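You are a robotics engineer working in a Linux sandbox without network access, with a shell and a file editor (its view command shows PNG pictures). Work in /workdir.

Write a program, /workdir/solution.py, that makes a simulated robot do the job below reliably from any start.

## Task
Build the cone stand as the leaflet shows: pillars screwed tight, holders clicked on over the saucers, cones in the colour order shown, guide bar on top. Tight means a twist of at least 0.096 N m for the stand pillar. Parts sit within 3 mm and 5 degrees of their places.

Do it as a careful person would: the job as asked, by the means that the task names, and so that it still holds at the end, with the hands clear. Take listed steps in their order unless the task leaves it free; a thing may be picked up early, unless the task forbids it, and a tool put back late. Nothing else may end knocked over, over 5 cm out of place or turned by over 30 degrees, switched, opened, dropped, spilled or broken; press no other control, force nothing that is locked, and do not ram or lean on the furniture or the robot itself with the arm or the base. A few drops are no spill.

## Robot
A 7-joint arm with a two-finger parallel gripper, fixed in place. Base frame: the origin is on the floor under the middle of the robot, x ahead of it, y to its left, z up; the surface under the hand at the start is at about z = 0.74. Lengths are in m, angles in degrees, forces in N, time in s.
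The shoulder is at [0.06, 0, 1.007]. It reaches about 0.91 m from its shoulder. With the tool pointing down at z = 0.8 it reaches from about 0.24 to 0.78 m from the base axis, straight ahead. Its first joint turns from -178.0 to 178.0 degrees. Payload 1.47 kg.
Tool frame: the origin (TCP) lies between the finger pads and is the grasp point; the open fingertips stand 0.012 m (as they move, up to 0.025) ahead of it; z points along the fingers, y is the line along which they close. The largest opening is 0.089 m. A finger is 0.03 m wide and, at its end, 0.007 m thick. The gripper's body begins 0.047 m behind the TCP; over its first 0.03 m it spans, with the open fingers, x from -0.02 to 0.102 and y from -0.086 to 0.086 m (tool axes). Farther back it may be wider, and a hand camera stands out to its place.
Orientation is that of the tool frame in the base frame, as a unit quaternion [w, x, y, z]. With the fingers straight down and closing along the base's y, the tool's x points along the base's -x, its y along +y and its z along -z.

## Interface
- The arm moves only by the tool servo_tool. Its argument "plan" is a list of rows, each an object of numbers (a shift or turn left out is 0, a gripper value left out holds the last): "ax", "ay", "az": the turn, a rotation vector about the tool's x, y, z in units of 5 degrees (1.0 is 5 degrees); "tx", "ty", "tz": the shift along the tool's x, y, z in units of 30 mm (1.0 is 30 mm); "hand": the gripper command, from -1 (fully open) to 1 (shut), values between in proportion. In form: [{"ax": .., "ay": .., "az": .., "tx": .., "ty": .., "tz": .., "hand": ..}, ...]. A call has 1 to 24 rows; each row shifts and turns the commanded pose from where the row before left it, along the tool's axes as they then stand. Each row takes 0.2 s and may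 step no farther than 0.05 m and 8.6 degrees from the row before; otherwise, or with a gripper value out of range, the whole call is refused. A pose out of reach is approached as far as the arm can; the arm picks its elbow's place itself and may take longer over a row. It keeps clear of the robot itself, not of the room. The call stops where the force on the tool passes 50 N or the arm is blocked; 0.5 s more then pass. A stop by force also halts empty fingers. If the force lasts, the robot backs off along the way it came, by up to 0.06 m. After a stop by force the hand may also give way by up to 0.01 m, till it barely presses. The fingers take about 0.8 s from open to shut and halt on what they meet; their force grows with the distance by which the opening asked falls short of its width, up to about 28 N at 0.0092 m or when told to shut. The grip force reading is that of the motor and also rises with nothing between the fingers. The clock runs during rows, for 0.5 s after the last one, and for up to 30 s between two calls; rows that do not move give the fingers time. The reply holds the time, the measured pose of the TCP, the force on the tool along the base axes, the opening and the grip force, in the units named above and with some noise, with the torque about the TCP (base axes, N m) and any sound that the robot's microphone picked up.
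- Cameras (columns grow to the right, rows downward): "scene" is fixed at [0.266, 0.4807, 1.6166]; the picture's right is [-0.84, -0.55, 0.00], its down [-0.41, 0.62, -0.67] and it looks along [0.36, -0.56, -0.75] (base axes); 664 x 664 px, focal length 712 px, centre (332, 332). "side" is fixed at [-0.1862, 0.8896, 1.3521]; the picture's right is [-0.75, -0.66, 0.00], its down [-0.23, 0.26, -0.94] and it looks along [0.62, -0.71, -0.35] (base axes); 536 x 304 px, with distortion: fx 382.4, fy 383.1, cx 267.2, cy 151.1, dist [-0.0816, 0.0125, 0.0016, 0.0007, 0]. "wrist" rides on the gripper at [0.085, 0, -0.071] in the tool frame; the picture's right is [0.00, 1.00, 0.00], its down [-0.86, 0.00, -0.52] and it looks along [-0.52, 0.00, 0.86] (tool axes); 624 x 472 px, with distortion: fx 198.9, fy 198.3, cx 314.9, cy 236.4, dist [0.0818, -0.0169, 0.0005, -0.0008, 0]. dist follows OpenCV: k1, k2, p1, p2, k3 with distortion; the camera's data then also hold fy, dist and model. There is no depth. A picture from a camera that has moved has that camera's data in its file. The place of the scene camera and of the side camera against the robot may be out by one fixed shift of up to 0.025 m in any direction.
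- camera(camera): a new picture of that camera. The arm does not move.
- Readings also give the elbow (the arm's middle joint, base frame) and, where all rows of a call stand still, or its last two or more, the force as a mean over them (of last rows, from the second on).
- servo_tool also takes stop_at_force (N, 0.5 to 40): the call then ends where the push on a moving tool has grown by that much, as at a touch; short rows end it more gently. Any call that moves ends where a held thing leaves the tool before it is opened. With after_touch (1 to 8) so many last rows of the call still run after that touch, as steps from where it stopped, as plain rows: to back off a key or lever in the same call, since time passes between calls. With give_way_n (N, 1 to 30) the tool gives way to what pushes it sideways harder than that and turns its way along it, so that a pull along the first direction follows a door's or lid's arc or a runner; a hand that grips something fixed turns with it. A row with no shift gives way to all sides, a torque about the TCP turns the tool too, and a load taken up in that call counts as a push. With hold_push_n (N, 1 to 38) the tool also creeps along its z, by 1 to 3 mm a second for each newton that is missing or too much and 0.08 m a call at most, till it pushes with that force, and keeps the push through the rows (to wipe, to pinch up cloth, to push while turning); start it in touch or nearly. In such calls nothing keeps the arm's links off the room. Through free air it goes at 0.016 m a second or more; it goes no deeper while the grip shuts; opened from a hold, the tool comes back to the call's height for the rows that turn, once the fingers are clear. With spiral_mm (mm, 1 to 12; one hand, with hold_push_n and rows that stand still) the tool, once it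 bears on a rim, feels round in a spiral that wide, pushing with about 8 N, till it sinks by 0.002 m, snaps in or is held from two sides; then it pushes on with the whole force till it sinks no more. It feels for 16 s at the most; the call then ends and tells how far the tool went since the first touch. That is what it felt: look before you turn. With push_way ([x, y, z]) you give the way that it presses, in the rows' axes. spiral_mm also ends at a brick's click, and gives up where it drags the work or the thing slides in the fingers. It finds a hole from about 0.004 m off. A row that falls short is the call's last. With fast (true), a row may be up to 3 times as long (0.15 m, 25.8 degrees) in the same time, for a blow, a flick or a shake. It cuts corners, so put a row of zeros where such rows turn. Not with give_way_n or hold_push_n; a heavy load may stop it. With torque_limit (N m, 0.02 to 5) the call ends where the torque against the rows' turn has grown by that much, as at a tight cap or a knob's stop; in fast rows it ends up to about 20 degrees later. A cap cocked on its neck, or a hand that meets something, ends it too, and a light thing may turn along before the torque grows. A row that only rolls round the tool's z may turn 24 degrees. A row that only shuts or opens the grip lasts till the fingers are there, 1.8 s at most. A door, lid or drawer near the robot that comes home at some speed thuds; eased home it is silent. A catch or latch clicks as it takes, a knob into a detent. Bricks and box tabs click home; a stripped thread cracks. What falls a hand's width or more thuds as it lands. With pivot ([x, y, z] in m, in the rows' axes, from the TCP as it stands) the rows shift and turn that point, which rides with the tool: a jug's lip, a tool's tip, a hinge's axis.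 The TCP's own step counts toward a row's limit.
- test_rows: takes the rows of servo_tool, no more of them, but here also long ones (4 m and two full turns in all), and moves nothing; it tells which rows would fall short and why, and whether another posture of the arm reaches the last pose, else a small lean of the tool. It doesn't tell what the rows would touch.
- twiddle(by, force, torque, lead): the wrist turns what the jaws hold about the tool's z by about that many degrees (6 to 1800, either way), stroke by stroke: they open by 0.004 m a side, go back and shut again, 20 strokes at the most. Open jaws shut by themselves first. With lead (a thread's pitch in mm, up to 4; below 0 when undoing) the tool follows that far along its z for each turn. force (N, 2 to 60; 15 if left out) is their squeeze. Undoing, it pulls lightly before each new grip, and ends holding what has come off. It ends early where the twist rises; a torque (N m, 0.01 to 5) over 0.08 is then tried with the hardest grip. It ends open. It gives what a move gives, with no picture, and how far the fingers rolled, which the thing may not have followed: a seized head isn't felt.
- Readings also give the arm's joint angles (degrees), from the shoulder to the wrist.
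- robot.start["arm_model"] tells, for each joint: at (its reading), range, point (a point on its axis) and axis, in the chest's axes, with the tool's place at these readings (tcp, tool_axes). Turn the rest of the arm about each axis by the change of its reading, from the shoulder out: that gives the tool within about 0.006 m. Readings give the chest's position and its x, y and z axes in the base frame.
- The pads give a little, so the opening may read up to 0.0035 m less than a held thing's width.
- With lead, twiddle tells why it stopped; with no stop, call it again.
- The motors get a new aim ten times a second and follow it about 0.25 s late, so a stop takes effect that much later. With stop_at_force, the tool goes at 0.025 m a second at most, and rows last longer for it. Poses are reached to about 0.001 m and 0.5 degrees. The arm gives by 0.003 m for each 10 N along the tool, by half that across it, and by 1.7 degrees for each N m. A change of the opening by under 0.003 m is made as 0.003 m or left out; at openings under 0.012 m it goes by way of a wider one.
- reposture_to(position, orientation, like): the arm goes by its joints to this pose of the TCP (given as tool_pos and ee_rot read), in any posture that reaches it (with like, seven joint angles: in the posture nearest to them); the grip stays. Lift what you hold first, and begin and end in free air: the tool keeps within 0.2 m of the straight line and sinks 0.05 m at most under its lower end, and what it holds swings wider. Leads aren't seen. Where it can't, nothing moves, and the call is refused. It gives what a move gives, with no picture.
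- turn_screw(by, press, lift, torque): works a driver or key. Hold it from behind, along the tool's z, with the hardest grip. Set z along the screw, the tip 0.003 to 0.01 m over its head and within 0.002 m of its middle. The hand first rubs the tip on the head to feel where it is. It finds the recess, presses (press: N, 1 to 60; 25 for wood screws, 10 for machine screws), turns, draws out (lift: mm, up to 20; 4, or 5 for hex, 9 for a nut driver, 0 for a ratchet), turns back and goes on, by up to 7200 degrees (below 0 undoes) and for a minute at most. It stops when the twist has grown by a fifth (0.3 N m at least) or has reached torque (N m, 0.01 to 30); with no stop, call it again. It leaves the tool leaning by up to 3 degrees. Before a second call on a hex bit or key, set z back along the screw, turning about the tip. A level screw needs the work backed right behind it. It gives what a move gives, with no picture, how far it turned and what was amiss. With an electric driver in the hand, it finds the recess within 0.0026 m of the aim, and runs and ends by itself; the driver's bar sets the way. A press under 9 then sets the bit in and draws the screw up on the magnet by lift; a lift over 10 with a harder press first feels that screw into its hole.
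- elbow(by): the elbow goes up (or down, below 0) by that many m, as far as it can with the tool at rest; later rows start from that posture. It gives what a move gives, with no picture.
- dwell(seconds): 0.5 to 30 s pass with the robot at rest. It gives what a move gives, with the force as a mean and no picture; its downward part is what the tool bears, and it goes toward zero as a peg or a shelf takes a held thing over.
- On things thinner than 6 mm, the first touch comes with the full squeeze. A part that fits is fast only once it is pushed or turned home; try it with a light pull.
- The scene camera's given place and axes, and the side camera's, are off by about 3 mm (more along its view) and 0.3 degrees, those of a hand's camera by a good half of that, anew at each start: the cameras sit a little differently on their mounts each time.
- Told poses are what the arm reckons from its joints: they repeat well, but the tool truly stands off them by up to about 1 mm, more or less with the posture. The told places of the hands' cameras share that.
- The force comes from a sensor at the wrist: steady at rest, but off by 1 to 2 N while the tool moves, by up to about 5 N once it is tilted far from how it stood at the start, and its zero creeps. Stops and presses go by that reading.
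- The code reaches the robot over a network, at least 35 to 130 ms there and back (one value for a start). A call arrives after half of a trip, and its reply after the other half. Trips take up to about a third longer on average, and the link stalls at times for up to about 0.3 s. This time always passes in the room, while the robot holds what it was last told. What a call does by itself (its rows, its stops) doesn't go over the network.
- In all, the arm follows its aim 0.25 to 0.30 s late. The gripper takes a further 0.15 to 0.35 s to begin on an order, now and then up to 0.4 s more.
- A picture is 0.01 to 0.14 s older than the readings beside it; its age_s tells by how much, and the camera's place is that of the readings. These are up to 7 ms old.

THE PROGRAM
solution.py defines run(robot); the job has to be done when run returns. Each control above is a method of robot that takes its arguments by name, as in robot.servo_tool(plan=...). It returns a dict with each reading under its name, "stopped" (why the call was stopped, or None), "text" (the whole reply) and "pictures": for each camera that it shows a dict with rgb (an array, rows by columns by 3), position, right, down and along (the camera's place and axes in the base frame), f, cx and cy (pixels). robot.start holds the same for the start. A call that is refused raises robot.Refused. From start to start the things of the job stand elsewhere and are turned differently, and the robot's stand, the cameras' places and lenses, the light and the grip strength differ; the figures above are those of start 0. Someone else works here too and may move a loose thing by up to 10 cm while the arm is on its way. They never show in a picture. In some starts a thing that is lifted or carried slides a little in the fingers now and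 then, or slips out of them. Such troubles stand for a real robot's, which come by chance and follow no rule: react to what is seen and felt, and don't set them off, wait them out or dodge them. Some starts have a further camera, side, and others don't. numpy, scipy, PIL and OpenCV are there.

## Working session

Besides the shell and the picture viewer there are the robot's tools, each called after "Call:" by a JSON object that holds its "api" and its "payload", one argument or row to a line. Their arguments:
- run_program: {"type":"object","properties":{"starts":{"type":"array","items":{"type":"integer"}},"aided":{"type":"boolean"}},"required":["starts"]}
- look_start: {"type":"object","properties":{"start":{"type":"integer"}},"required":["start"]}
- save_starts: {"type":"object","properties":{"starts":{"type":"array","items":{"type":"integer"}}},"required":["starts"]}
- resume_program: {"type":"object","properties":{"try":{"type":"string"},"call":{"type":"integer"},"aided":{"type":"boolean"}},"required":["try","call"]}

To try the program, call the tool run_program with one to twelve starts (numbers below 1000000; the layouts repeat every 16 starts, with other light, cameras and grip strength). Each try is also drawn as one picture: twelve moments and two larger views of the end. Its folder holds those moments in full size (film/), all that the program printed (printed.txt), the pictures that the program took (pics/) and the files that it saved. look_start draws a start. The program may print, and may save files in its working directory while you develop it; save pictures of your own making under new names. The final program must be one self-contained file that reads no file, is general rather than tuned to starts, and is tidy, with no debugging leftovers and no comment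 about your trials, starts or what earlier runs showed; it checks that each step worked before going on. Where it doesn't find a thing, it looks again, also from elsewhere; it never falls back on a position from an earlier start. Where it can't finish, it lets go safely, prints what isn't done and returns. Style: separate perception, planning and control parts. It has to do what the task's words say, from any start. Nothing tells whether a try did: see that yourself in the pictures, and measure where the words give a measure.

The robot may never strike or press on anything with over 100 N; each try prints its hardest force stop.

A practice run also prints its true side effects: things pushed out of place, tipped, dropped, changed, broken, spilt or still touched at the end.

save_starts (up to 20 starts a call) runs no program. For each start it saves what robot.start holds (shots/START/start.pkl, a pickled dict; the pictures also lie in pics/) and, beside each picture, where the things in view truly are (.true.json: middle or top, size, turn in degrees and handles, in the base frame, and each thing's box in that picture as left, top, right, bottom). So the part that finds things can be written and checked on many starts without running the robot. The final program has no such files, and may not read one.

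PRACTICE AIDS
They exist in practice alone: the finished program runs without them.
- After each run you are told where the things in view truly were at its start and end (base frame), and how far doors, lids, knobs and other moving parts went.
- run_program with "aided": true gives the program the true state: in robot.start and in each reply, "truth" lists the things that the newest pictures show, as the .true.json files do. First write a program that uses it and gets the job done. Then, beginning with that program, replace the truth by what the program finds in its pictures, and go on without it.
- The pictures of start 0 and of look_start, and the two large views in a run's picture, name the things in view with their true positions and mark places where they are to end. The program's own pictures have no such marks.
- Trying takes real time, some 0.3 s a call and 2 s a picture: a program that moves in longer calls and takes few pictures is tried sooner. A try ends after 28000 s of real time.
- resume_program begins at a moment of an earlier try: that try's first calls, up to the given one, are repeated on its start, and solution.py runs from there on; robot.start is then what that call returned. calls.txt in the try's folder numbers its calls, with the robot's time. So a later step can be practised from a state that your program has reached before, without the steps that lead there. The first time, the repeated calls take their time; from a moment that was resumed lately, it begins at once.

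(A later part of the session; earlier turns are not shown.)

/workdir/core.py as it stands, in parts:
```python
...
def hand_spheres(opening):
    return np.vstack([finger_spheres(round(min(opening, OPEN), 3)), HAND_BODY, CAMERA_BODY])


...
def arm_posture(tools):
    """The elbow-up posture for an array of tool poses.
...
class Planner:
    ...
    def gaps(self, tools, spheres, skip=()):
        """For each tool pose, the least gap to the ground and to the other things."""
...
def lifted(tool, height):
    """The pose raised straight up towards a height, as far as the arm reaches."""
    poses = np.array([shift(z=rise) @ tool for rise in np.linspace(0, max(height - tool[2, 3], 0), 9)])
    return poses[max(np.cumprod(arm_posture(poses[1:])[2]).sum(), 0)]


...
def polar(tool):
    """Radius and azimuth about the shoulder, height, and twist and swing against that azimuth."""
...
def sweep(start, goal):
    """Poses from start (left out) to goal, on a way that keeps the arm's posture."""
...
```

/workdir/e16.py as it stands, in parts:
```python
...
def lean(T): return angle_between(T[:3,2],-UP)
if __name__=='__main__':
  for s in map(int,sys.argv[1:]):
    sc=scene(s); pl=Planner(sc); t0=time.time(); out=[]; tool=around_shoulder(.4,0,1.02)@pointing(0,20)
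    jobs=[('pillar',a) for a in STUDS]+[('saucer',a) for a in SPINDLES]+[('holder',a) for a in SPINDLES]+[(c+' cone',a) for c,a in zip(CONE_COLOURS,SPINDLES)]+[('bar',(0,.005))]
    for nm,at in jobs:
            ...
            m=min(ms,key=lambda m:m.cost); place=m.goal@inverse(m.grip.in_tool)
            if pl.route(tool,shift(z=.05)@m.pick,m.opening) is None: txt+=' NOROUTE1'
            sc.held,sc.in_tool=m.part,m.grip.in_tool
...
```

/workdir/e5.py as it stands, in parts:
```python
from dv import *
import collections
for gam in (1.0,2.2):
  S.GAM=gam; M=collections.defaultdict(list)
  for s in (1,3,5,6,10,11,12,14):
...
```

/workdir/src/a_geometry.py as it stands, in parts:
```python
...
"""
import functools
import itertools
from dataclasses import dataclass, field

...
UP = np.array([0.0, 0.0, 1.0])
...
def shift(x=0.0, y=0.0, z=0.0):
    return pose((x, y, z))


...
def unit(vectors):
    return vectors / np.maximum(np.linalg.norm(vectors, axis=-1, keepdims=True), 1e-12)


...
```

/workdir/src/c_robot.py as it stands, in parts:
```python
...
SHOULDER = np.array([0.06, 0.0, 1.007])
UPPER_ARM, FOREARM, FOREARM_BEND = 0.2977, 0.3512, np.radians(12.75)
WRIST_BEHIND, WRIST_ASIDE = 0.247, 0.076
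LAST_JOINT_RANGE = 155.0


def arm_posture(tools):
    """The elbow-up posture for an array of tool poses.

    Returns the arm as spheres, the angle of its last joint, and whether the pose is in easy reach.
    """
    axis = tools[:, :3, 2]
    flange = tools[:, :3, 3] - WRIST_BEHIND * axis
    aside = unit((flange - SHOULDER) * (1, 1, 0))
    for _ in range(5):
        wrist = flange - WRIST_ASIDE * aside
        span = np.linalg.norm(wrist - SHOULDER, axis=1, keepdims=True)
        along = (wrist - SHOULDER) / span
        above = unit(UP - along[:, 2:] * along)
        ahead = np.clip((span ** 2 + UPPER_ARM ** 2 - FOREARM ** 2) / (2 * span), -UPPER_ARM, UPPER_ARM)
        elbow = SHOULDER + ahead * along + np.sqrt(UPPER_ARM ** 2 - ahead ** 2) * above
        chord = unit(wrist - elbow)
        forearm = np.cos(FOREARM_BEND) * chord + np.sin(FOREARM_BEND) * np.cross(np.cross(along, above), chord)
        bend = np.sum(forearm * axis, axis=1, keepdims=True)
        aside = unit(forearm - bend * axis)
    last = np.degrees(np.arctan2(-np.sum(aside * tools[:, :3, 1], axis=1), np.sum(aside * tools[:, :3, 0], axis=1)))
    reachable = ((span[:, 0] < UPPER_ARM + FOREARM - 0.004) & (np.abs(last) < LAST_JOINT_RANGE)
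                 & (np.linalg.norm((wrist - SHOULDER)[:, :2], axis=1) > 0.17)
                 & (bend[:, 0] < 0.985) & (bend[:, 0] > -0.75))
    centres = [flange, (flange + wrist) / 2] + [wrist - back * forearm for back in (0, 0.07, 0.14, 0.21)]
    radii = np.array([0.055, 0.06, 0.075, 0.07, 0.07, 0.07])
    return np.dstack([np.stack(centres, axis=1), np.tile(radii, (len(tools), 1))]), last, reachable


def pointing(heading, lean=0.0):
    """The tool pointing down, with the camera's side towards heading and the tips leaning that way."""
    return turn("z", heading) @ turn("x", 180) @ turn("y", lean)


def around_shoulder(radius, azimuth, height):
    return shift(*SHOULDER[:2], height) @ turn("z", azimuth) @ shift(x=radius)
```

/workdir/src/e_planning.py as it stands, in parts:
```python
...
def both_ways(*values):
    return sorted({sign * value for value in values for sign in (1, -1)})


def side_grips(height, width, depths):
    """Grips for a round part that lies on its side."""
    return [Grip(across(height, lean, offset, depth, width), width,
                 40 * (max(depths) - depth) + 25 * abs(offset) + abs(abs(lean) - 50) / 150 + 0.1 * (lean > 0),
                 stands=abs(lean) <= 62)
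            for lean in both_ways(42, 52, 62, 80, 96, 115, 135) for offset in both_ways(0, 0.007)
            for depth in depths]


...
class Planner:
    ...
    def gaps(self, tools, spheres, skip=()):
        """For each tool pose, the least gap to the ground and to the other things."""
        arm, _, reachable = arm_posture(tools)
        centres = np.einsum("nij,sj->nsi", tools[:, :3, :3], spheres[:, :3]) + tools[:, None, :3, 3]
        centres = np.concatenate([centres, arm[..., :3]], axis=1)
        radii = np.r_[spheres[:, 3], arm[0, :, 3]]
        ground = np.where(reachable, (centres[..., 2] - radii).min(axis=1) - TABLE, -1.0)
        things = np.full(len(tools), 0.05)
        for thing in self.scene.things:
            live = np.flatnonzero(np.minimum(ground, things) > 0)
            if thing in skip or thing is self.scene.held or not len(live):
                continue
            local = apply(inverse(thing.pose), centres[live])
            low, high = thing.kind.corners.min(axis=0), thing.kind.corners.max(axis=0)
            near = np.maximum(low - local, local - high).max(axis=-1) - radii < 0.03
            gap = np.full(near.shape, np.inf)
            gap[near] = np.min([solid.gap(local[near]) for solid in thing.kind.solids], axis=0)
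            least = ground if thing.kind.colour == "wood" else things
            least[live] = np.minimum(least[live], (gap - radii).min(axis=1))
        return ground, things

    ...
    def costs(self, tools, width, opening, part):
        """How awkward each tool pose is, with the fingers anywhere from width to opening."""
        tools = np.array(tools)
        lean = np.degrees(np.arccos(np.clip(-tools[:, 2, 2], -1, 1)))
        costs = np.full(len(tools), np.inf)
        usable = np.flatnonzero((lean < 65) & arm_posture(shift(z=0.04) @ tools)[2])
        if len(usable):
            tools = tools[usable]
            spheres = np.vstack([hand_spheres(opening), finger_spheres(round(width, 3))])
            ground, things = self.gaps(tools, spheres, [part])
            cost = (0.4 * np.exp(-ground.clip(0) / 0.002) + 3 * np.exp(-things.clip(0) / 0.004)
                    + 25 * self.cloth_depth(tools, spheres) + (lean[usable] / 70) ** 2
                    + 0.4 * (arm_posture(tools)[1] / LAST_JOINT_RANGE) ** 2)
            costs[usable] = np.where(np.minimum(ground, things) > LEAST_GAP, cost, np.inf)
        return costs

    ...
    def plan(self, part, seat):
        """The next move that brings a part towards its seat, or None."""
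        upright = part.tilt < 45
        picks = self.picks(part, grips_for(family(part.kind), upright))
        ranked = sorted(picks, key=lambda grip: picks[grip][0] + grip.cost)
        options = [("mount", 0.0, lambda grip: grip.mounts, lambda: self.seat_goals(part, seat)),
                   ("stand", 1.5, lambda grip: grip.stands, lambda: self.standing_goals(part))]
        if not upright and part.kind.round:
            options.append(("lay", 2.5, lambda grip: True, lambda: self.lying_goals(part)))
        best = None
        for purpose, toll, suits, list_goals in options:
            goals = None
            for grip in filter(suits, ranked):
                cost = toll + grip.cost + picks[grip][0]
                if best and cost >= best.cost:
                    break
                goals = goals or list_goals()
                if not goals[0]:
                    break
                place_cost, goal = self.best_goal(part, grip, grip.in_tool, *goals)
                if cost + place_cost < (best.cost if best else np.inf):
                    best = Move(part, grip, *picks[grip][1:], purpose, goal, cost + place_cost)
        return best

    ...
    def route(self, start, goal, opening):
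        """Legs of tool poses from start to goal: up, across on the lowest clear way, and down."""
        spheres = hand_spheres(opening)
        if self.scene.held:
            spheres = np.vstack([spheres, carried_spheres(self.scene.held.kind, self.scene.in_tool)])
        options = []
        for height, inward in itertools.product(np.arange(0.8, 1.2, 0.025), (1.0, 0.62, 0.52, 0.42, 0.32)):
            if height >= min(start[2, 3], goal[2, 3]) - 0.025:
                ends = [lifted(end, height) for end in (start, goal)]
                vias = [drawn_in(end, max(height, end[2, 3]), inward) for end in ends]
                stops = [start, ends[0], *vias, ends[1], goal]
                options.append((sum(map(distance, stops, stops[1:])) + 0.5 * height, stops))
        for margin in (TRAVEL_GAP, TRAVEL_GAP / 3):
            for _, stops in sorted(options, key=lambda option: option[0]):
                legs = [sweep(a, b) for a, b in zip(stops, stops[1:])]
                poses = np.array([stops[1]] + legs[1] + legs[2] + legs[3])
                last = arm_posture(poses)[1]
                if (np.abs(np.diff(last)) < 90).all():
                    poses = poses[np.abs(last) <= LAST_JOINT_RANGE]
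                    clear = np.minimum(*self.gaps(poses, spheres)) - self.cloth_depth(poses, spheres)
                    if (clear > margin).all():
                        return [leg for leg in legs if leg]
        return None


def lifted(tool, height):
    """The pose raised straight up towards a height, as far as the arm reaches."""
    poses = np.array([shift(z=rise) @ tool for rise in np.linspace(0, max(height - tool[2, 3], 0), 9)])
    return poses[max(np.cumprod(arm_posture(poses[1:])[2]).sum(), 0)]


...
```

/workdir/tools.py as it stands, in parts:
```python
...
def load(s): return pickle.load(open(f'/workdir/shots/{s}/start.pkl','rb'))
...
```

```bash
cd /workdir; cat > e18.py <<'E'
from e16 import *
orig=Planner.route
def route(self,start,goal,opening):
    r=orig(self,start,goal,opening)
    if r is None:
        print('NOROUTE',polar(start).round(2),polar(goal).round(2),arm_posture(np.array([start,goal]))[1:])
        for h in (.9,1.0,1.05):
            a,b=lifted(start,h),lifted(goal,h); P=np.array([a]+sweep(a,b)); 
            print(h,a[2,3].round(3),b[2,3].round(3),arm_posture(P)[1].round(),arm_posture(P)[2].astype(int),np.minimum(*self.gaps(P,hand_spheres(opening))).round(3))
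    return r
Planner.route=route
exec(open('e16.py').read().split("if __name__=='__main__':")[1].replace('\n  ','\n'))
E
python e18.py 4 5 9 13 2>&1 | cut -c1-420
```

```text
NOROUTE [ 4.1000e-01  7.1700e+00  8.0000e-01  1.7283e+02 -1.1000e-01 -9.0000e-01
  0.0000e+00] [ 0.42  7.    0.87 -0.   -0.   -0.    0.  ] (array([1.09147521e+01, 7.15624803e-15]), array([ True,  True]))
0.9 0.9 0.9 [-148. -166.  177.  176. -179. -134. -123. -120. -117. -114. -110. -106.
 -102.  -97.  -93.  -88.  -84.  -79.  -74.  -70.  -65.  -60.  -55.  -50.
  -45.  -40.  -35.  -30.  -25.  -20.  -15.  -10.   -5.    0.] [1 0 0 0 0 0 1 1 1 1 1 1 1 1 1 1 1 1 1 1 1 1 1 1 1 1 1 1 1 1 1 1 1 1] [ 0.05  -1.    -1.    -1.    -1.    -1.     0.023  0.022  0.021  0.021
  0.02   0.021  0.021  0.022  0.023  0.024  0.025  0.026  0.026  0.026
  0.027  0.028  0.029  0.03   0.05   0.05   0.05   0.05   0.05   0.05
  0.05   0.05   0.05   0.05 ]
1.0 0.899 1.0 [-147. -172.  170.  173. -143. -130. -126. -123. -120. -116. -112. -108.
 -103.  -99.  -94.  -89.  -85.  -80.  -75.  -70.  -65.  -61.  -56.  -51.
  -46.  -41.  -36.  -31.  -25.  -20.  -15.  -10.   -5.    0.] [1 0 0 0 0 1 1 1 1 1 1 1 1 1 1 1 1 1 1 1 1 1 1 1 1 1 1 1 1 1 1 1 1 1] [ 0.05 -1.   -1.   -1.   -1.    0.05  0.05  0.05  0.05  0.05  0.05  0.05
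  0.05  0.05  0.05  0.05  0.05  0.05  0.05  0.05  0.05  0.05  0.05  0.05
  0.05  0.05  0.05  0.05  0.05  0.05  0.05  0.05  0.05  0.05]
1.05 0.893 1.05 [-137. -160.  173.  174. -142. -130. -127. -124. -120. -117. -112. -108.
 -104.  -99.  -95.  -90.  -85.  -80.  -75.  -71.  -66.  -61.  -56.  -51.
  -46.  -41.  -36.  -31.  -26.  -21.  -15.  -10.   -5.    0.] [1 0 0 0 0 1 1 1 1 1 1 1 1 1 1 1 1 1 1 1 1 1 1 1 1 1 1 1 1 1 1 1 1 1] [ 0.029 -1.    -1.    -1.    -1.     0.05   0.05   0.05   0.05   0.05
  0.05   0.05   0.05   0.05   0.05   0.05   0.05   0.05   0.05   0.05
  0.05   0.05   0.05   0.05   0.05   0.05   0.05   0.05   0.05   0.05
  0.05   0.05   0.05   0.05 ]
4 20s pil m0.0(0,0)|pil m0.5(7,7)|sau m1.8(7,7)|sau m1.3(0,0)|sau m1.9(4,7)|hol l3.6(0,0) s3.2(44,52) m0.8(7,7) p0|hol s3.4(34,62) m0.2(0,0) p0|hol l3.7(0,0) s3.2(44,52) m0.8(7,7) p0|red m1.0(20,20)|tea s3.2(44,52) NOROUTE1 m0.2(0,0)|yel m0.7(13,13)|bar m0.2(1,0)
NOROUTE [ 0.4   0.    1.02  0.   -0.   -0.35  0.  ] [  0.69 -33.63   0.94 -24.38  -0.    -0.     0.  ] (array([4.40032865e-15, 2.43837099e+01]), array([ True, False]))
0.9 1.02 0.944 [ 0.  1.  3.  4.  5.  6.  8.  9. 10. 12. 13. 14. 15. 17. 18. 19. 21. 22.
 23. 24.] [1 1 1 1 1 1 1 1 1 1 1 1 1 1 1 1 1 1 1 0] [ 0.05   0.05   0.05   0.05   0.05   0.05   0.05   0.05   0.05   0.05
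  0.05   0.05   0.05   0.05   0.05   0.05   0.05   0.016  0.005 -1.   ]
1.0 1.02 0.944 [ 0.  1.  3.  4.  5.  6.  8.  9. 10. 12. 13. 14. 15. 17. 18. 19. 21. 22.
 23. 24.] [1 1 1 1 1 1 1 1 1 1 1 1 1 1 1 1 1 1 1 0] [ 0.05   0.05   0.05   0.05   0.05   0.05   0.05   0.05   0.05   0.05
  0.05   0.05   0.05   0.05   0.05   0.05   0.05   0.016  0.005 -1.   ]
1.05 1.05 0.944 [ 0.  1.  3.  4.  5.  6.  8.  9. 10. 12. 13. 14. 15. 17. 18. 19. 21. 22.
 23. 24.] [1 1 1 1 1 1 1 1 1 1 1 1 1 1 1 1 1 1 1 0] [ 0.05   0.05   0.05   0.05   0.05   0.05   0.05   0.05   0.05   0.05
  0.05   0.05   0.05   0.05   0.05   0.05   0.05   0.017  0.005 -1.   ]
5 17s pil NOROUTE1 m0.0(0,0)|pil m1.5(20,20)|sau m1.8(7,7)|sau m1.2(0,0)|sau m1.8(7,7)|hol s3.5(34,62) m0.6(7,7) p0|hol l3.7(0,0) s3.2(44,52) m0.2(0,0) p0|hol l3.7(0,0) s3.3(44,52) m0.8(13,13) p0|red m0.6(7,7)|tea m0.2(0,0)|yel m0.7(13,13)|bar m0.5(7,7)
NOROUTE [  0.47 -20.73   0.77 -42.36  -0.63  -0.69   0.  ] [ 4.0000e-01 -7.2900e+00  8.1000e-01 -1.7271e+02  9.0000e-02 -7.3000e-01
  0.0000e+00] (array([127.54080939,  16.71457344]), array([ True,  True]))
0.9 0.9 0.841 [ 102.  107.  111.  116.  121.  125.  130.  135.  139.  143.  148.  152.
  157.  162.  167.  175. -173. -155. -144.  115.  125.  151.  156.  156.
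  154.  155.] [1 1 1 1 1 1 1 1 1 1 1 1 0 0 0 0 0 0 0 1 1 1 0 0 1 1] [ 0.05  0.05  0.05  0.05  0.05  0.05  0.05  0.05  0.05  0.05  0.05  0.05
 -1.   -1.   -1.   -1.   -1.   -1.   -1.    0.05  0.05  0.05 -1.   -1.
  0.05  0.05]
1.0 1.0 0.83 [ 84.  89.  95. 100. 105. 110. 114. 119. 124. 128. 133. 137. 142. 146.
 150. 154. 158. 162. 166. 145. 109. 121. 157. 154. 144. 112.] [1 1 1 1 1 1 1 1 1 1 1 1 1 1 1 1 0 0 0 0 1 1 0 1 1 1] [ 0.05  0.05  0.05  0.05  0.05  0.05  0.05  0.05  0.05  0.05  0.05  0.05
  0.05  0.05  0.05  0.05 -1.   -1.   -1.   -1.    0.05  0.05 -1.    0.05
  0.05  0.05]
1.05 1.05 0.836 [  77.   83.   88.   93.   98.  103.  108.  113.  118.  122.  127.  131.
  136.  140.  144.  148.  151.  155.  158.  160.  152.   99. -139.  169.
  156.  137.] [1 1 1 1 1 1 1 1 1 1 1 1 1 1 1 1 1 1 0 0 0 0 1 0 0 1] [ 0.05  0.05  0.05  0.05  0.05  0.05  0.05  0.05  0.05  0.05  0.05  0.05
  0.05  0.05  0.05  0.05  0.05  0.05 -1.   -1.   -1.   -1.    0.05 -1.
 -1.    0.05]
NOROUTE [ 4.0000e-01 -7.2900e+00  7.8000e-01 -1.7271e+02  9.0000e-02 -7.3000e-01
  0.0000e+00] [ 0.42 -7.    0.84 -0.   -0.   -0.23  0.  ] (array([-7.99956855e-01,  7.15624803e-15]), array([ True,  True]))
0.9 0.838 0.9 [ 143.  167. -174.  171.  106.  115.  117.  116.  112.  108.  104.   99.
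   94.   89.   84.   78.   73.   68.   62.   57.   51.   46.   40.   34.
   29.   23.   17.   11.    6.    0.] [1 0 0 0 0 0 1 1 1 1 1 1 1 1 1 1 1 1 1 1 1 1 1 1 1 1 1 1 1 1] [ 0.021 -1.    -1.    -1.    -1.    -1.     0.024  0.026  0.027  0.029
  0.05   0.05   0.05   0.05   0.05   0.05   0.05   0.05   0.05   0.05
  0.05   0.05   0.05   0.05   0.05   0.05   0.05   0.05   0.05   0.05 ]
1.0 0.832 1.0 [ 120.  156. -175.  129.  122.  124.  123.  119.  115.  111.  106.  101.
   96.   90.   85.   80.   74.   69.   63.   57.   52.   46.   40.   35.
   29.   23.   17.   12.    6.    0.] [1 0 0 0 0 1 1 1 1 1 1 1 1 1 1 1 1 1 1 1 1 1 1 1 1 1 1 1 1 1] [ 0.017 -1.    -1.    -1.    -1.     0.05   0.05   0.05   0.05   0.05
  0.05   0.05   0.05   0.05   0.05   0.05   0.05   0.05   0.05   0.05
  0.05   0.05   0.05   0.05   0.05   0.05   0.05   0.05   0.05   0.05 ]
1.05 0.81 1.05 [ 24.  67. 117. 177.  93. 118. 121. 119. 115. 111. 106. 101.  96.  91.
  85.  80.  74.  69.  63.  58.  52.  46.  41.  35.  29.  23.  17.  12.
   6.   0.] [1 1 1 0 0 0 1 1 1 1 1 1 1 1 1 1 1 1 1 1 1 1 1 1 1 1 1 1 1 1] [ 0.013  0.014  0.014 -1.    -1.    -1.     0.05   0.05   0.05   0.05
  0.05   0.05   0.05   0.05   0.05   0.05   0.05   0.05   0.05   0.05
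  0.05   0.05   0.05   0.05   0.05   0.05   0.05   0.05   0.05   0.05 ]
9 18s pil m0.0(0,0)|pil m0.9(13,13)|sau m1.6(0,0)|sau m1.2(0,0)|sau m1.9(8,7)|hol NOROUTE2 s3.4(54,42) NOROUTE1 m0.8(13,13) p0|hol l3.6(0,0) s3.2(44,52) m0.2(0,0) p0|hol l4.7(15,0) s3.2(44,52) m0.8(7,7) p0|red m0.7(7,7)|tea s3.2(44,52) m0.2(0,0)|yel m0.7(13,13)|bar m0.2(0,0)
NOROUTE [  0.59  -9.41   0.84 -53.71  -0.1   -0.07   0.  ] [  0.72 -39.16   0.83  39.23   0.    -0.     0.  ] (array([ 57.54854312, -39.23541165]), array([ True, False]))
0.9 0.9 0.829 [ 57.  50.  44.  37.  31.  25.  18.  12.   5.  -1.  -8. -14. -20. -27.
 -33. -39.] [1 1 1 1 1 1 1 1 1 1 1 1 1 1 1 0] [ 0.015  0.001 -0.008 -0.009  0.003  0.024  0.05   0.05   0.05   0.05
  0.05   0.05   0.05   0.05   0.05  -1.   ]
1.0 1.0 0.829 [ 56.  50.  44.  38.  32.  26.  20.  14.   8.   2.  -4. -10. -16. -22.
 -27. -33. -39.] [1 1 1 1 1 1 1 1 1 1 1 1 1 1 1 1 0] [ 0.05   0.029  0.019  0.02   0.028  0.05   0.05   0.05   0.05   0.05
  0.05   0.05   0.05   0.05   0.05   0.05  -1.   ]
1.05 1.05 0.829 [ 55.  49.  44.  38.  33.  27.  22.  16.  11.   5.  -0.  -6. -11. -17.
 -23. -28. -34. -39.] [1 1 1 1 1 1 1 1 1 1 1 1 1 1 1 1 1 0] [ 0.05  0.05  0.05  0.05  0.05  0.05  0.05  0.05  0.05  0.05  0.05  0.05
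  0.05  0.05  0.05  0.05  0.05 -1.  ]
13 18s pil m0.0(0,0)|pil m1.5(20,20)|sau m1.8(7,7)|sau m1.1(0,0)|sau m1.9(6,7)|hol s3.5(54,42) m0.8(13,13) p0|hol l3.7(0,0) s3.3(44,52) m0.2(0,0) p0|hol l3.8(0,0) s3.3(44,52) m0.7(7,7) p0|red l4.6(24,19) s3.0(44,52) m0.7(13,13)|tea m0.2(0,0)|yel m0.6(7,7)|bar NOROUTE1 m0.1(0,0)
```

```bash
cd /workdir; df -h . | tail -1; for r in 010 012 014 015; do echo == $r; cut -c1-260 runs/${r}_start3/printed.txt | tail -22; done; python - <<'E'
from tools import *
print([j['range'] for j in load(0)['arm_model']['joints']] if 'joints' in load(0)['arm_model'] else load(0)['arm_model'])
print([ (s,load(s)['tool_pos']) for s in range(16)])
E
```

```text
/dev/vda        252G  2.0G   80G   3% /
== 010
    zero [-0.6 -0.1  0. ]
    dwell [-0.6 -0.1  0. ]
  go err mm [ 0.2 -0.1  0. ] deg [-0.11  0.11  0.23] None
    dwell [ 0.1 -0.1 -0.2]
    dwell [ 0.1 -0.1 -0.1]
    zero [ 0.1 -0.1 -0.1]
    dwell [ 0.1 -0.1 -0.1]
  go err mm [-0.2 -1.2  0.3] deg [ 0.   -0.23 -0.11] None
    dwell [-0.1 -0.7  0.1]
    dwell [-0.1 -0.7  0.1]
    zero [-0.1 -0.7  0.1]
    dwell [ 0.  -0.5 -0.1]
  go err mm [ 0.5 -0.1  0. ] deg [ 0.   -0.11  0.  ] None
    dwell [ 0.5 -0.1  0. ]
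    dwell [ 0.5 -0.1  0. ]
    zero [ 0.5 -0.1  0. ]
    dwell [ 0.5 -0.1  0. ]
  go err mm [-0.6  0.2  0.5] deg [ 0.   -0.11  0.  ] None
    dwell [-0.4  0.   0.2]
    dwell [-0.4  0.   0.1]
    zero [-0.4  0.   0.1]
    dwell [-0.4  0.   0.1]
== 012
  go err mm [0.8 0.1 0.4] deg [ 0.   -0.11 -0.11] None
  go err mm [ 0.5 -0.9 -0.9] deg [-0.2   0.25 -0.11] None
 t 245.1 p [0.7205, 0.1591, 0.8591] F [-0.2, 0.0, 0.5] T [0.0, 0.06, 0.0] w 0.0 20.2 q [65.6, 63.1, -67.9, 115.5, -28.5, -34.1, 80.1] None
  go err mm [-0.2  0.7 -1.2] deg [ 0.34 -0.11  0.23] None
  go err mm [-0.9 -0.7  1.9] deg [-0.34  0.03 -0.1 ] None
 t 254.4 p [0.5591, 0.0243, 0.9019] F [-0.2, -0.1, 0.3] T [0.02, -0.02, 0.01] w 0.0 20.1 q [-24.6, 11.1, 28.9, 116.1, -6.9, 54.5, -162.0] None
  go err mm [-0.1  1.1 -0.6] deg [ 0.13  0.22 -0.1 ] None
 t 255.7 p [0.5199, 0.0261, 0.8294] F [-0.4, -0.3, -0.2] T [0.05, -0.05, 0.01] w 0.0 20.3 q [-24.7, 11.7, 28.2, 129.0, -8.1, 41.3, -160.8] None
  go err mm [-0.2 -0.2  0.3] deg [-0.02 -0.23 -0.1 ] None
 t 257.2 p [0.6198, 0.0248, 0.8003] F [-0.1, -0.2, 0.3] T [0.04, -0.01, 0.01] w 0.0 20.0 q [-21.0, 32.1, 26.3, 105.9, -19.1, 46.1, -154.8] None
== 014
   truth cone holder [([0.698, -0.196, 0.764], -93.0, 96), ([0.685, 0.026, 0.832], 102.0, 1), ([0.631, -0.184, 0.764], -24.0, 96)]
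211.2 [0.686, 0.026, 0.8509] [-0.1, -0.3, 0.2] [0.05, 0.01, -0.01] 0.0289 []
   truth cone holder [([0.698, -0.196, 0.764], -93.0, 96), ([0.685, 0.026, 0.826], 102.0, 1), ([0.631, -0.184, 0.764], -24.0, 96)]
212.8 [0.686, 0.0259, 0.8445] [-0.1, -0.1, 0.0] [0.02, 0.0, 0.0] 0.0289 []
   truth cone holder [([0.698, -0.196, 0.764], -93.0, 96), ([0.685, 0.025, 0.82], 102.0, 1), ([0.631, -0.184, 0.764], -24.0, 96)]
214.4 [0.686, 0.0259, 0.8394] [-0.7, -0.6, 1.1] [0.05, 0.04, 0.0] 0.0289 []
   truth cone holder [([0.698, -0.196, 0.764], -93.0, 96), ([0.685, 0.025, 0.814], 102.0, 1), ([0.631, -0.184, 0.764], -24.0, 96)]
216.1 [0.686, 0.0258, 0.8388] [-0.5, -0.2, 2.0] [0.02, 0.04, 0.0] 0.0289 ['stopped in row 4: the force on the tool changed by as much as was asked; the commanded pos']
   truth cone holder [([0.698, -0.196, 0.764], -93.0, 96), ([0.685, 0.025, 0.814], 102.0, 1), ([0.631, -0.184, 0.764], -24.0, 96)]
218.9 [0.6856, 0.0267, 0.8381] [-1.4, 0.9, 5.1] [0.1, 0.06, -0.01] 0.0289 []
   truth cone holder [([0.698, -0.196, 0.764], -93.0, 96), ([0.685, 0.025, 0.813], 152.0, 1), ([0.631, -0.184, 0.764], -24.0, 96)]
221.7 [0.6859, 0.0258, 0.8374] [-1.4, -1.0, 7.6] [0.03, 0.09, 0.0] 0.0289 []
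   truth cone holder [([0.698, -0.196, 0.764], -93.0, 96), ([0.685, 0.025, 0.812], 102.0, 1), ([0.631, -0.184, 0.764], -24.0, 96)]
224.4 [0.6853, 0.0264, 0.8367] [-1.2, 0.7, 8.8] [0.13, 0.07, -0.01] 0.0289 []
   truth cone holder [([0.698, -0.196, 0.764], -93.0, 96), ([0.685, 0.025, 0.812], 152.0, 1), ([0.631, -0.184, 0.764], -24.0, 96)]
227.3 [0.6856, 0.026, 0.8303] [-0.6, -0.5, 9.5] [0.0, 0.03, 0.02] 0.0289 []
   truth cone holder [([0.698, -0.196, 0.764], -93.0, 96), ([0.685, 0.026, 0.805], 102.0, 0), ([0.631, -0.184, 0.764], -24.0, 96)]
230.1 [0.6852, 0.0267, 0.8296] [-1.1, -0.3, 13.3] [0.02, 0.06, -0.03] 0.0289 []
   truth cone holder [([0.698, -0.196, 0.764], -93.0, 96), ([0.684, 0.026, 0.805], 152.0, 0), ([0.631, -0.184, 0.764], -24.0, 96)]
232.9 [0.6854, 0.0261, 0.8293] [-1.4, -0.7, 14.3] [0.01, 0.06, 0.03] 0.0289 []
   truth cone holder [([0.698, -0.196, 0.764], -93.0, 96), ([0.684, 0.026, 0.804], 102.0, 0), ([0.631, -0.184, 0.764], -24.0, 96)]
   truth cone holder [([0.698, -0.196, 0.764], -93.0, 96), ([0.684, 0.026, 0.805], 102.0, 0), ([0.631, -0.184, 0.764], -24.0, 96)]
== 015
  go err mm [-0.4 -0.3  0.4] deg [0.23 0.   0.34] None
  go err mm [ 0.7 -0.7  0.4] deg [-0.46 -0.   -0.23] None
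  go err mm [0.  0.3 0.3] deg [-0.11  0.34  0.34] None
271.5 [0.6465, 0.3245, 0.8346] [0.0, -0.1, 0.2] [0.04, 0.0, 0.01] 0.0445 []
   truth overlocker cone [([0.83, 0.318, 0.763], 65.0, 96), ([0.496, 0.404, 0.799], 131.0, 0), ([0.647, 0.324, 0.799], -14.0, 0)]
  go err mm [-0.2 -0.3  0.1] deg [ 0.    0.23 -0.34] None
   truth overlocker cone [([0.83, 0.318, 0.763], 65.0, 96), ([0.496, 0.404, 0.799], 131.0, 0), ([0.647, 0.323, 0.885], -15.0, 0)]
  go err mm [1.3 0.6 0.7] deg [ 0.23 -0.34  0.34] None
  go err mm [ 0.  -0.4 -0.1] deg [-0.11  0.11 -0.34] None
   truth overlocker cone [([0.83, 0.318, 0.763], 65.0, 96), ([0.496, 0.404, 0.799], 131.0, 0), ([0.684, 0.025, 0.869], -15.0, 0)]
  go err mm [-0.4 -0.8 15.5] deg [-0.11 -0.   -0.34] stopped in row 21: the force on the tool changed by as much as was asked; the commanded pose now lies on the row's line, as far along as the tool got
281.6 [0.6838, 0.0252, 0.8455] [0.2, 0.0, 0.4] [0.02, -0.02, 0.01] 0.0445 ['stopped in row 21: the force on the tool changed by as much as was asked; the commanded po']
   truth overlocker cone [([0.83, 0.318, 0.763], 65.0, 96), ([0.496, 0.404, 0.799], 131.0, 0), ([0.683, 0.025, 0.81], -15.0, 0)]
284.4 [0.6847, 0.0254, 0.8455] [-0.2, -0.2, 7.2] [0.0, -0.06, 0.01] 0.0445 []
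   truth overlocker cone [([0.83, 0.318, 0.763], 65.0, 96), ([0.496, 0.404, 0.799], 131.0, 0), ([0.685, 0.025, 0.81], -15.0, 0)]
  go err mm [-1.3 -0.2 -7. ] deg [ 0.11  0.34 -0.  ] None
   truth overlocker cone [([0.83, 0.318, 0.763], 65.0, 96), ([0.496, 0.404, 0.799], 131.0, 0), ([0.685, 0.025, 0.81], -15.0, 0)]
  go err mm [-0.2  0.5  1.1] deg [ 0.11  0.11 -0.23] None
  go err mm [ 0.3 -0.2  0.3] deg [ 0.    0.11 -0.  ] None
  go err mm [ 1.  -0.2 -0.1] deg [ 0.23 -0.11  0.11] None
  go err mm [-0.3 -0.2 -0.1] deg [-0.11 -0.23 -0.46] None
  go err mm [-0.2  0.2  1.1] deg [0.   0.34 0.23] None
{'at': [-54.79, -18.55, -0.36, 125.09, -0.06, 73.42, 124.87], 'range': [[-175.0, 175.0], [-116.0, 118.0], [-175.0, 175.0], [-3.0, 181.0], [-175.0, 175.0], [-95.0, 178.0], [-175.0, 175.0]], 'point': [[0.06, 0.0, 0.0], [0.06, 0.0, 0.0], [0.0063, 0.0762, 0.2778], [0.0347, 0.0353, 0.2945], [0.235, -0.2522, 0.2712], [0.235, -0.2522, 0.2712], [0.2786, -0.3145, 0.1743]], 'axis': [[0.0, 0.0, 1.0], [0.817, 0.5766, 0.0], [-0.1834, 0.2599, 0.9481], [0.8205, 0.5717, 0.002], [0.5485, -0.7862, -0.2848], [0.8203, 0.572, 0.0009], [0.0011, 0.0001, -1.0]], 'slides': [False, False, False, False, False, False, False], 'tcp': [0.2788, -0.3145, 0.0245], 'tool_axes': [[-1.0, -0.0003, -0.0011], [-0.0003, 1.0, 0.0001], [0.0011, 0.0001, -1.0]]}
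[(0, [0.2789, -0.3145, 1.0315]), (1, [0.2897, -0.2453, 1.0129]), (2, [0.3972, -0.2781, 1.0899]), (3, [0.3672, 0.1364, 1.0915]), (4, [0.4127, 0.2102, 1.0696]), (5, [0.3958, 0.3084, 1.0509]), (6, [0.3626, 0.1469, 1.0906]), (7, [0.4755, 0.2184, 1.0596]), (8, [0.4354, -0.1572, 1.0322]), (9, [0.4452, -0.0779, 1.078]), (10, [0.4104, -0.214, 1.0802]), (11, [0.3819, -0.2675, 1.0644]), (12, [0.3667, 0.0072, 1.1039]), (13, [0.4988, 0.0364, 1.045]), (14, [0.3276, 0.3093, 1.0286]), (15, [0.4352, 0.3103, 1.0601])]
```

```bash
cd /workdir; python - <<'E'
import re
p='src/c_robot.py'; s=open(p).read()
a=s.index('LAST_JOINT_RANGE = 155.0'); b=s.index('def pointing')
s=s[:a]+'''LAST_JOINT_RANGE = 155.0

Posture = collections.namedtuple("Posture", "spheres last_joint reachable strain")


def arm_posture(tools):
    """The elbow-up posture for an array of tool poses; strain grows near its limits."""
    def dot(a, b):
        return np.sum(a * b, axis=1, keepdims=True)

    axis = tools[:, :3, 2]
    flange = tools[:, :3, 3] - WRIST_BEHIND * axis
    outward = aside = unit((flange - SHOULDER) * (1, 1, 0))
    for _ in range(5):
        wrist = flange - WRIST_ASIDE * aside
        span = np.linalg.norm(wrist - SHOULDER, axis=1, keepdims=True)
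        along = (wrist - SHOULDER) / span
        above = unit(UP - along[:, 2:] * along)
        ahead = np.clip((span ** 2 + UPPER_ARM ** 2 - FOREARM ** 2) / (2 * span), -UPPER_ARM, UPPER_ARM)
        elbow = SHOULDER + ahead * along + np.sqrt(UPPER_ARM ** 2 - ahead ** 2) * above
        chord = unit(wrist - elbow)
        forearm = (np.cos(FOREARM_BEND) * chord
                   + np.sin(FOREARM_BEND) * np.cross(np.cross(along, above), chord))
        straight = dot(forearm, axis)
        aside = unit(forearm - straight * axis)
    last = np.degrees(np.arctan2(-dot(aside, tools[:, :3, 1]), dot(aside, tools[:, :3, 0])))
    facing = dot(aside, outward)
    reachable = ((span < UPPER_ARM + FOREARM - 0.004) & (dot(wrist - SHOULDER, outward) > 0.15)
                 & (straight < 0.985) & (straight > -0.75) & (facing > 0))
    strain = (0.4 * (last / LAST_JOINT_RANGE) ** 2 + 0.5 * (1 - facing)
              + 5 * np.maximum(straight - 0.8, 0))
    centres = [flange, (flange + wrist) / 2] + [wrist - back * forearm for back in (0, 0.07, 0.14, 0.21)]
    radii = np.tile([0.055, 0.06, 0.075, 0.07, 0.07, 0.07], (len(tools), 1))
    return Posture(np.dstack([np.stack(centres, axis=1), radii]), last[:, 0], reachable[:, 0], strain[:, 0])


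'''+s[b:]
open(p,'w').write(s)

p='src/a_geometry.py'; s=open(p).read()
s=s.replace('import functools\n','import collections\nimport functools\n').replace('from dataclasses import dataclass, field','from dataclasses import dataclass')
open(p,'w').write(s)

p='src/e_planning.py'; s=open(p).read()
s=s.replace("arm, _, reachable = arm_posture(tools)","arm, _, reachable, _ = arm_posture(tools)")
s=s.replace("""        usable = np.flatnonzero((lean < 65) & arm_posture(shift(z=0.04) @ tools)[2])
""","""        raised = arm_posture(shift(z=0.04) @ tools)
        usable = np.flatnonzero((lean < 65) & raised.reachable
                                & (np.abs(raised.last_joint) < LAST_JOINT_RANGE))
""")
s=s.replace("""                    + 0.4 * (arm_posture(tools)[1] / LAST_JOINT_RANGE) ** 2)""","""                    + raised.strain[usable])""")
s=s.replace("both_ways(42, 52, 62, 80, 96, 115, 135)","both_ways(42, 52, 62, 80, 96, 112, 126, 140)")
s=s.replace('options.append(("lay", 2.5,','options.append(("lay", 3.7,')
s=s.replace("""                last = arm_posture(poses)[1]
                if (np.abs(np.diff(last)) < 90).all():
                    poses = poses[np.abs(last) <= LAST_JOINT_RANGE]
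""","""                if (np.abs(np.diff(arm_posture(poses).last_joint)) < 40).all():
""")
s=s.replace("arm_posture(poses[1:])[2]","arm_posture(poses[1:]).reachable")
open(p,'w').write(s)
s=open('e16.py').read()
s=s.replace("shift(z=.05)@m.pick","lifted(m.pick,m.pick[2,3]+.05)")
s=s.replace("""+[(c+' cone',a) for c,a in zip(CONE_COLOURS,SPINDLES)]""","""+[(c+' cone',a) for c,a in list(zip(CONE_COLOURS,SPINDLES))[::-1]]""")
open('e16.py','w').write(s)
E
(python e16.py 0 1 2 3 4 5 6 7 > a.log 2>&1 &  sleep 2; python e16.py 8 9 10 11 12 13 14 15 > b.log 2>&1; wait); cat a.log b.log | sed 's/|/ | /g' | cut -c1-420
```

```text
0 19s pil m0.0(0,0) | pil m1.6(20,20) | sau m1.8(7,7) | sau m1.3(0,0) | sau m1.8(11,7) | hol s4.2(34,62) m0.8(7,7) p0 | hol s3.6(54,42) m0.2(0,0) p0 | hol s4.9(34,62) m0.8(7,7) p0 | yel m0.7(13,13) | tea m0.2(0,0) | red m0.7(13,13) | bar m0.6(7,7)
1 19s pil m0.0(0,0) | pil m1.6(20,20) | sau m1.8(7,7) | sau m1.3(3,0) | sau m1.8(7,7) | hol s3.6(54,42) m0.8(7,7) p0 | hol s4.4(34,62) m0.2(0,0) p0 | hol s4.2(34,62) m0.8(13,13) p0 | yel m0.7(7,7) | tea s3.4(44,52) m0.2(0,0) | red m0.7(13,13) | bar m0.6(7,7)
2 22s pil m0.0(0,0) | pil m1.0(13,13) | sau m1.8(7,7) | sau m1.1(0,0) | sau m1.8(7,7) | hol l5.0(0,0) s3.4(44,52) m0.8(13,13) p0 | hol l5.0(0,0) s3.4(44,52) m0.2(0,0) p0 | hol l5.0(0,0) s3.4(44,52) m0.6(7,7) p0 | yel m0.6(7,7) | tea m0.2(0,0) | red l5.8(30,30) s3.3(34,62) m0.7(13,13) | bar m0.1(0,0)
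3 22s pil m0.0(0,0) | pil m0.5(7,7) | sau m1.8(7,7) | sau m1.2(0,0) | sau m1.7(0,0) | hol s3.6(34,62) m0.8(7,7) p0 | hol l5.1(0,0) s3.4(44,52) m0.2(0,0) p0 | hol l5.2(0,0) s3.4(44,52) m0.8(13,13) p0 | yel m0.7(7,7) | tea m0.2(0,0) | red l6.5(44,44) s3.1(44,52) m0.7(13,13) | bar m0.2(0,0)
4 21s pil m0.0(0,0) | pil m0.5(7,7) | sau m1.8(7,7) | sau m1.3(0,0) | sau m1.9(4,7) | hol s3.9(54,42) m0.8(7,7) p0 | hol l4.9(0,0) s3.4(44,52) m0.2(0,0) p0 | hol l5.0(0,0) s3.4(44,52) m0.8(7,7) p0 | yel m0.7(13,13) | tea s3.3(44,52) m0.2(0,0) | red m1.1(20,20) | bar m0.2(1,0)
5 18s pil m0.0(0,0) | pil m1.6(20,20) | sau m1.8(7,7) | sau m1.2(0,0) | sau m1.8(7,7) | hol s3.6(34,62) m0.6(7,7) p0 | hol l5.0(0,0) s3.4(44,52) m0.2(0,0) p0 | hol l5.0(0,0) s3.4(44,52) m0.8(13,13) p0 | yel m0.8(13,13) | tea m0.2(0,0) | red m0.6(7,7) | bar m0.5(7,7)
6 19s pil m0.0(0,0) | pil m0.5(7,7) | sau m1.8(7,7) | sau m1.1(0,0) | sau m1.9(0,0) | hol s3.8(44,52) m0.7(7,7) p0 | hol s4.1(34,62) m0.2(0,0) p0 | hol l5.2(0,0) s3.6(44,52) m0.9(13,13) p0 | yel m0.8(13,13) | tea s3.3(44,52) m0.2(0,0) | red m2.2(30,30) | bar m0.1(0,0)
7 19s pil m0.0(0,0) | pil m0.5(7,7) | sau m1.8(7,7) | sau m1.1(0,0) | sau m1.8(7,7) | hol s3.7(34,62) m0.8(13,13) p0 | hol s3.5(44,52) m0.2(0,0) p0 | hol s3.7(54,42) m0.6(7,7) p0 | yel s4.6(34,62) m0.6(7,7) | tea m0.2(0,0) | red m1.4(20,20) | bar m0.1(1,0)
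8 19s pil m0.0(0,0) | pil m1.0(13,13) | sau m1.8(7,7) | sau m1.2(0,0) | sau m1.8(7,7) | hol s4.9(34,62) m0.8(7,7) p0 | hol l6.3(6,6L) s3.5(44,52) m0.2(0,0) p0 | hol l6.7(45,6L) s3.5(44,52) m0.8(7,7) p0 | yel m0.7(13,13) | tea s3.3(44,52) m0.2(0,0) | red m0.7(13,13) | bar m0.2(0,0)
9 20s pil m0.0(0,0) | pil m1.0(13,13) | sau m1.6(0,0) | sau m1.2(0,0) | sau m1.9(8,7) | hol s3.6(44,52) m0.8(13,13) p0 | hol l5.0(0,0) s3.4(44,52) m0.2(0,0) p0 | hol l6.0(15,0) s3.4(44,52) m0.8(7,7) p0 | yel m0.7(13,13) | tea s3.5(44,52) m0.2(0,0) | red m0.7(7,7) | bar m0.2(0,0)
10 18s pil m0.0(0,0) | pil m0.5(7,7) | sau m1.8(7,7) | sau m1.2(0,0) | sau m1.8(7,7) | hol s3.8(34,62) m0.8(13,13) p0 | hol s4.0(34,62) m0.2(0,0) p0 | hol l5.0(0,0) s3.4(44,52) m0.6(7,7) p0 | yel m0.5(7,7) | tea m0.2(0,0) | red m1.5(20,20) | bar m0.1(0,0)
11 21s pil m0.0(0,0) | pil m0.5(7,7) | sau m1.8(7,7) | sau m1.3(0,0) | sau m1.8(0,0) | hol s3.7(34,62) m0.6(7,7) p0 | hol s3.6(54,42) m0.2(0,0) p0 | hol l5.0(0,0) s3.4(44,52) m0.8(13,13) p0 | yel m0.7(7,7) | tea m0.2(0,0) | red m0.7(13,13) | bar m0.1(0,0)
12 17s pil m0.0(0,0) | pil m0.5(7,7) | sau m1.8(7,7) | sau m1.2(0,0) | sau m2.0(7,7) | hol s3.8(44,52) m0.7(7,7) p0 | hol s4.0(54,42) m0.2(0,0) p0 | hol s4.2(34,62) m0.9(13,13) p0 | yel m0.8(13,13) | tea m0.2(0,0) | red m0.7(13,13) | bar m0.1(0,0)
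13 19s pil m0.0(0,0) | pil m1.6(20,20) | sau m1.8(7,7) | sau m1.1(0,0) | sau m1.9(6,7) | hol s3.6(54,42) m0.8(13,13) p0 | hol l5.0(0,0) s3.5(44,52) m0.2(0,0) p0 | hol l5.1(0,0) s3.5(44,52) m0.7(7,7) p0 | yel m0.6(7,7) | tea m0.2(0,0) | red l5.8(30,30) s3.1(44,52) m0.7(13,13) | bar m0.1(0,0)
14 21s pil m0.0(0,0) | pil m1.0(13,13) | sau m1.8(7,7) | sau m1.2(0,0) | sau m1.6(0,0) | hol s4.2(54,42) m0.6(7,7) p0 | hol s3.7(54,42) m0.2(0,0) p0 | hol NOROUTE2 s5.1(34,62) m0.8(13,13) p0 | yel m0.7(7,7) | tea m0.2(0,0) | red l6.6(44,44) s3.3(34,62) m0.5(7,7) | bar m0.2(0,0)
15 20s pil m0.0(0,0) | pil m0.5(7,7) | sau m1.8(7,7) | sau m1.1(0,0) | sau m1.8(7,7) | hol s4.0(34,62) m0.8(13,13) p0 | hol s5.0(34,62) m0.2(0,0) p0 | hol s4.0(34,62) m0.6(7,7) p0 | yel l5.7(30,30) s3.3(34,62) m0.6(7,7) | tea m0.2(0,0) | red m1.4(20,20) | bar m0.1(0,0)
```

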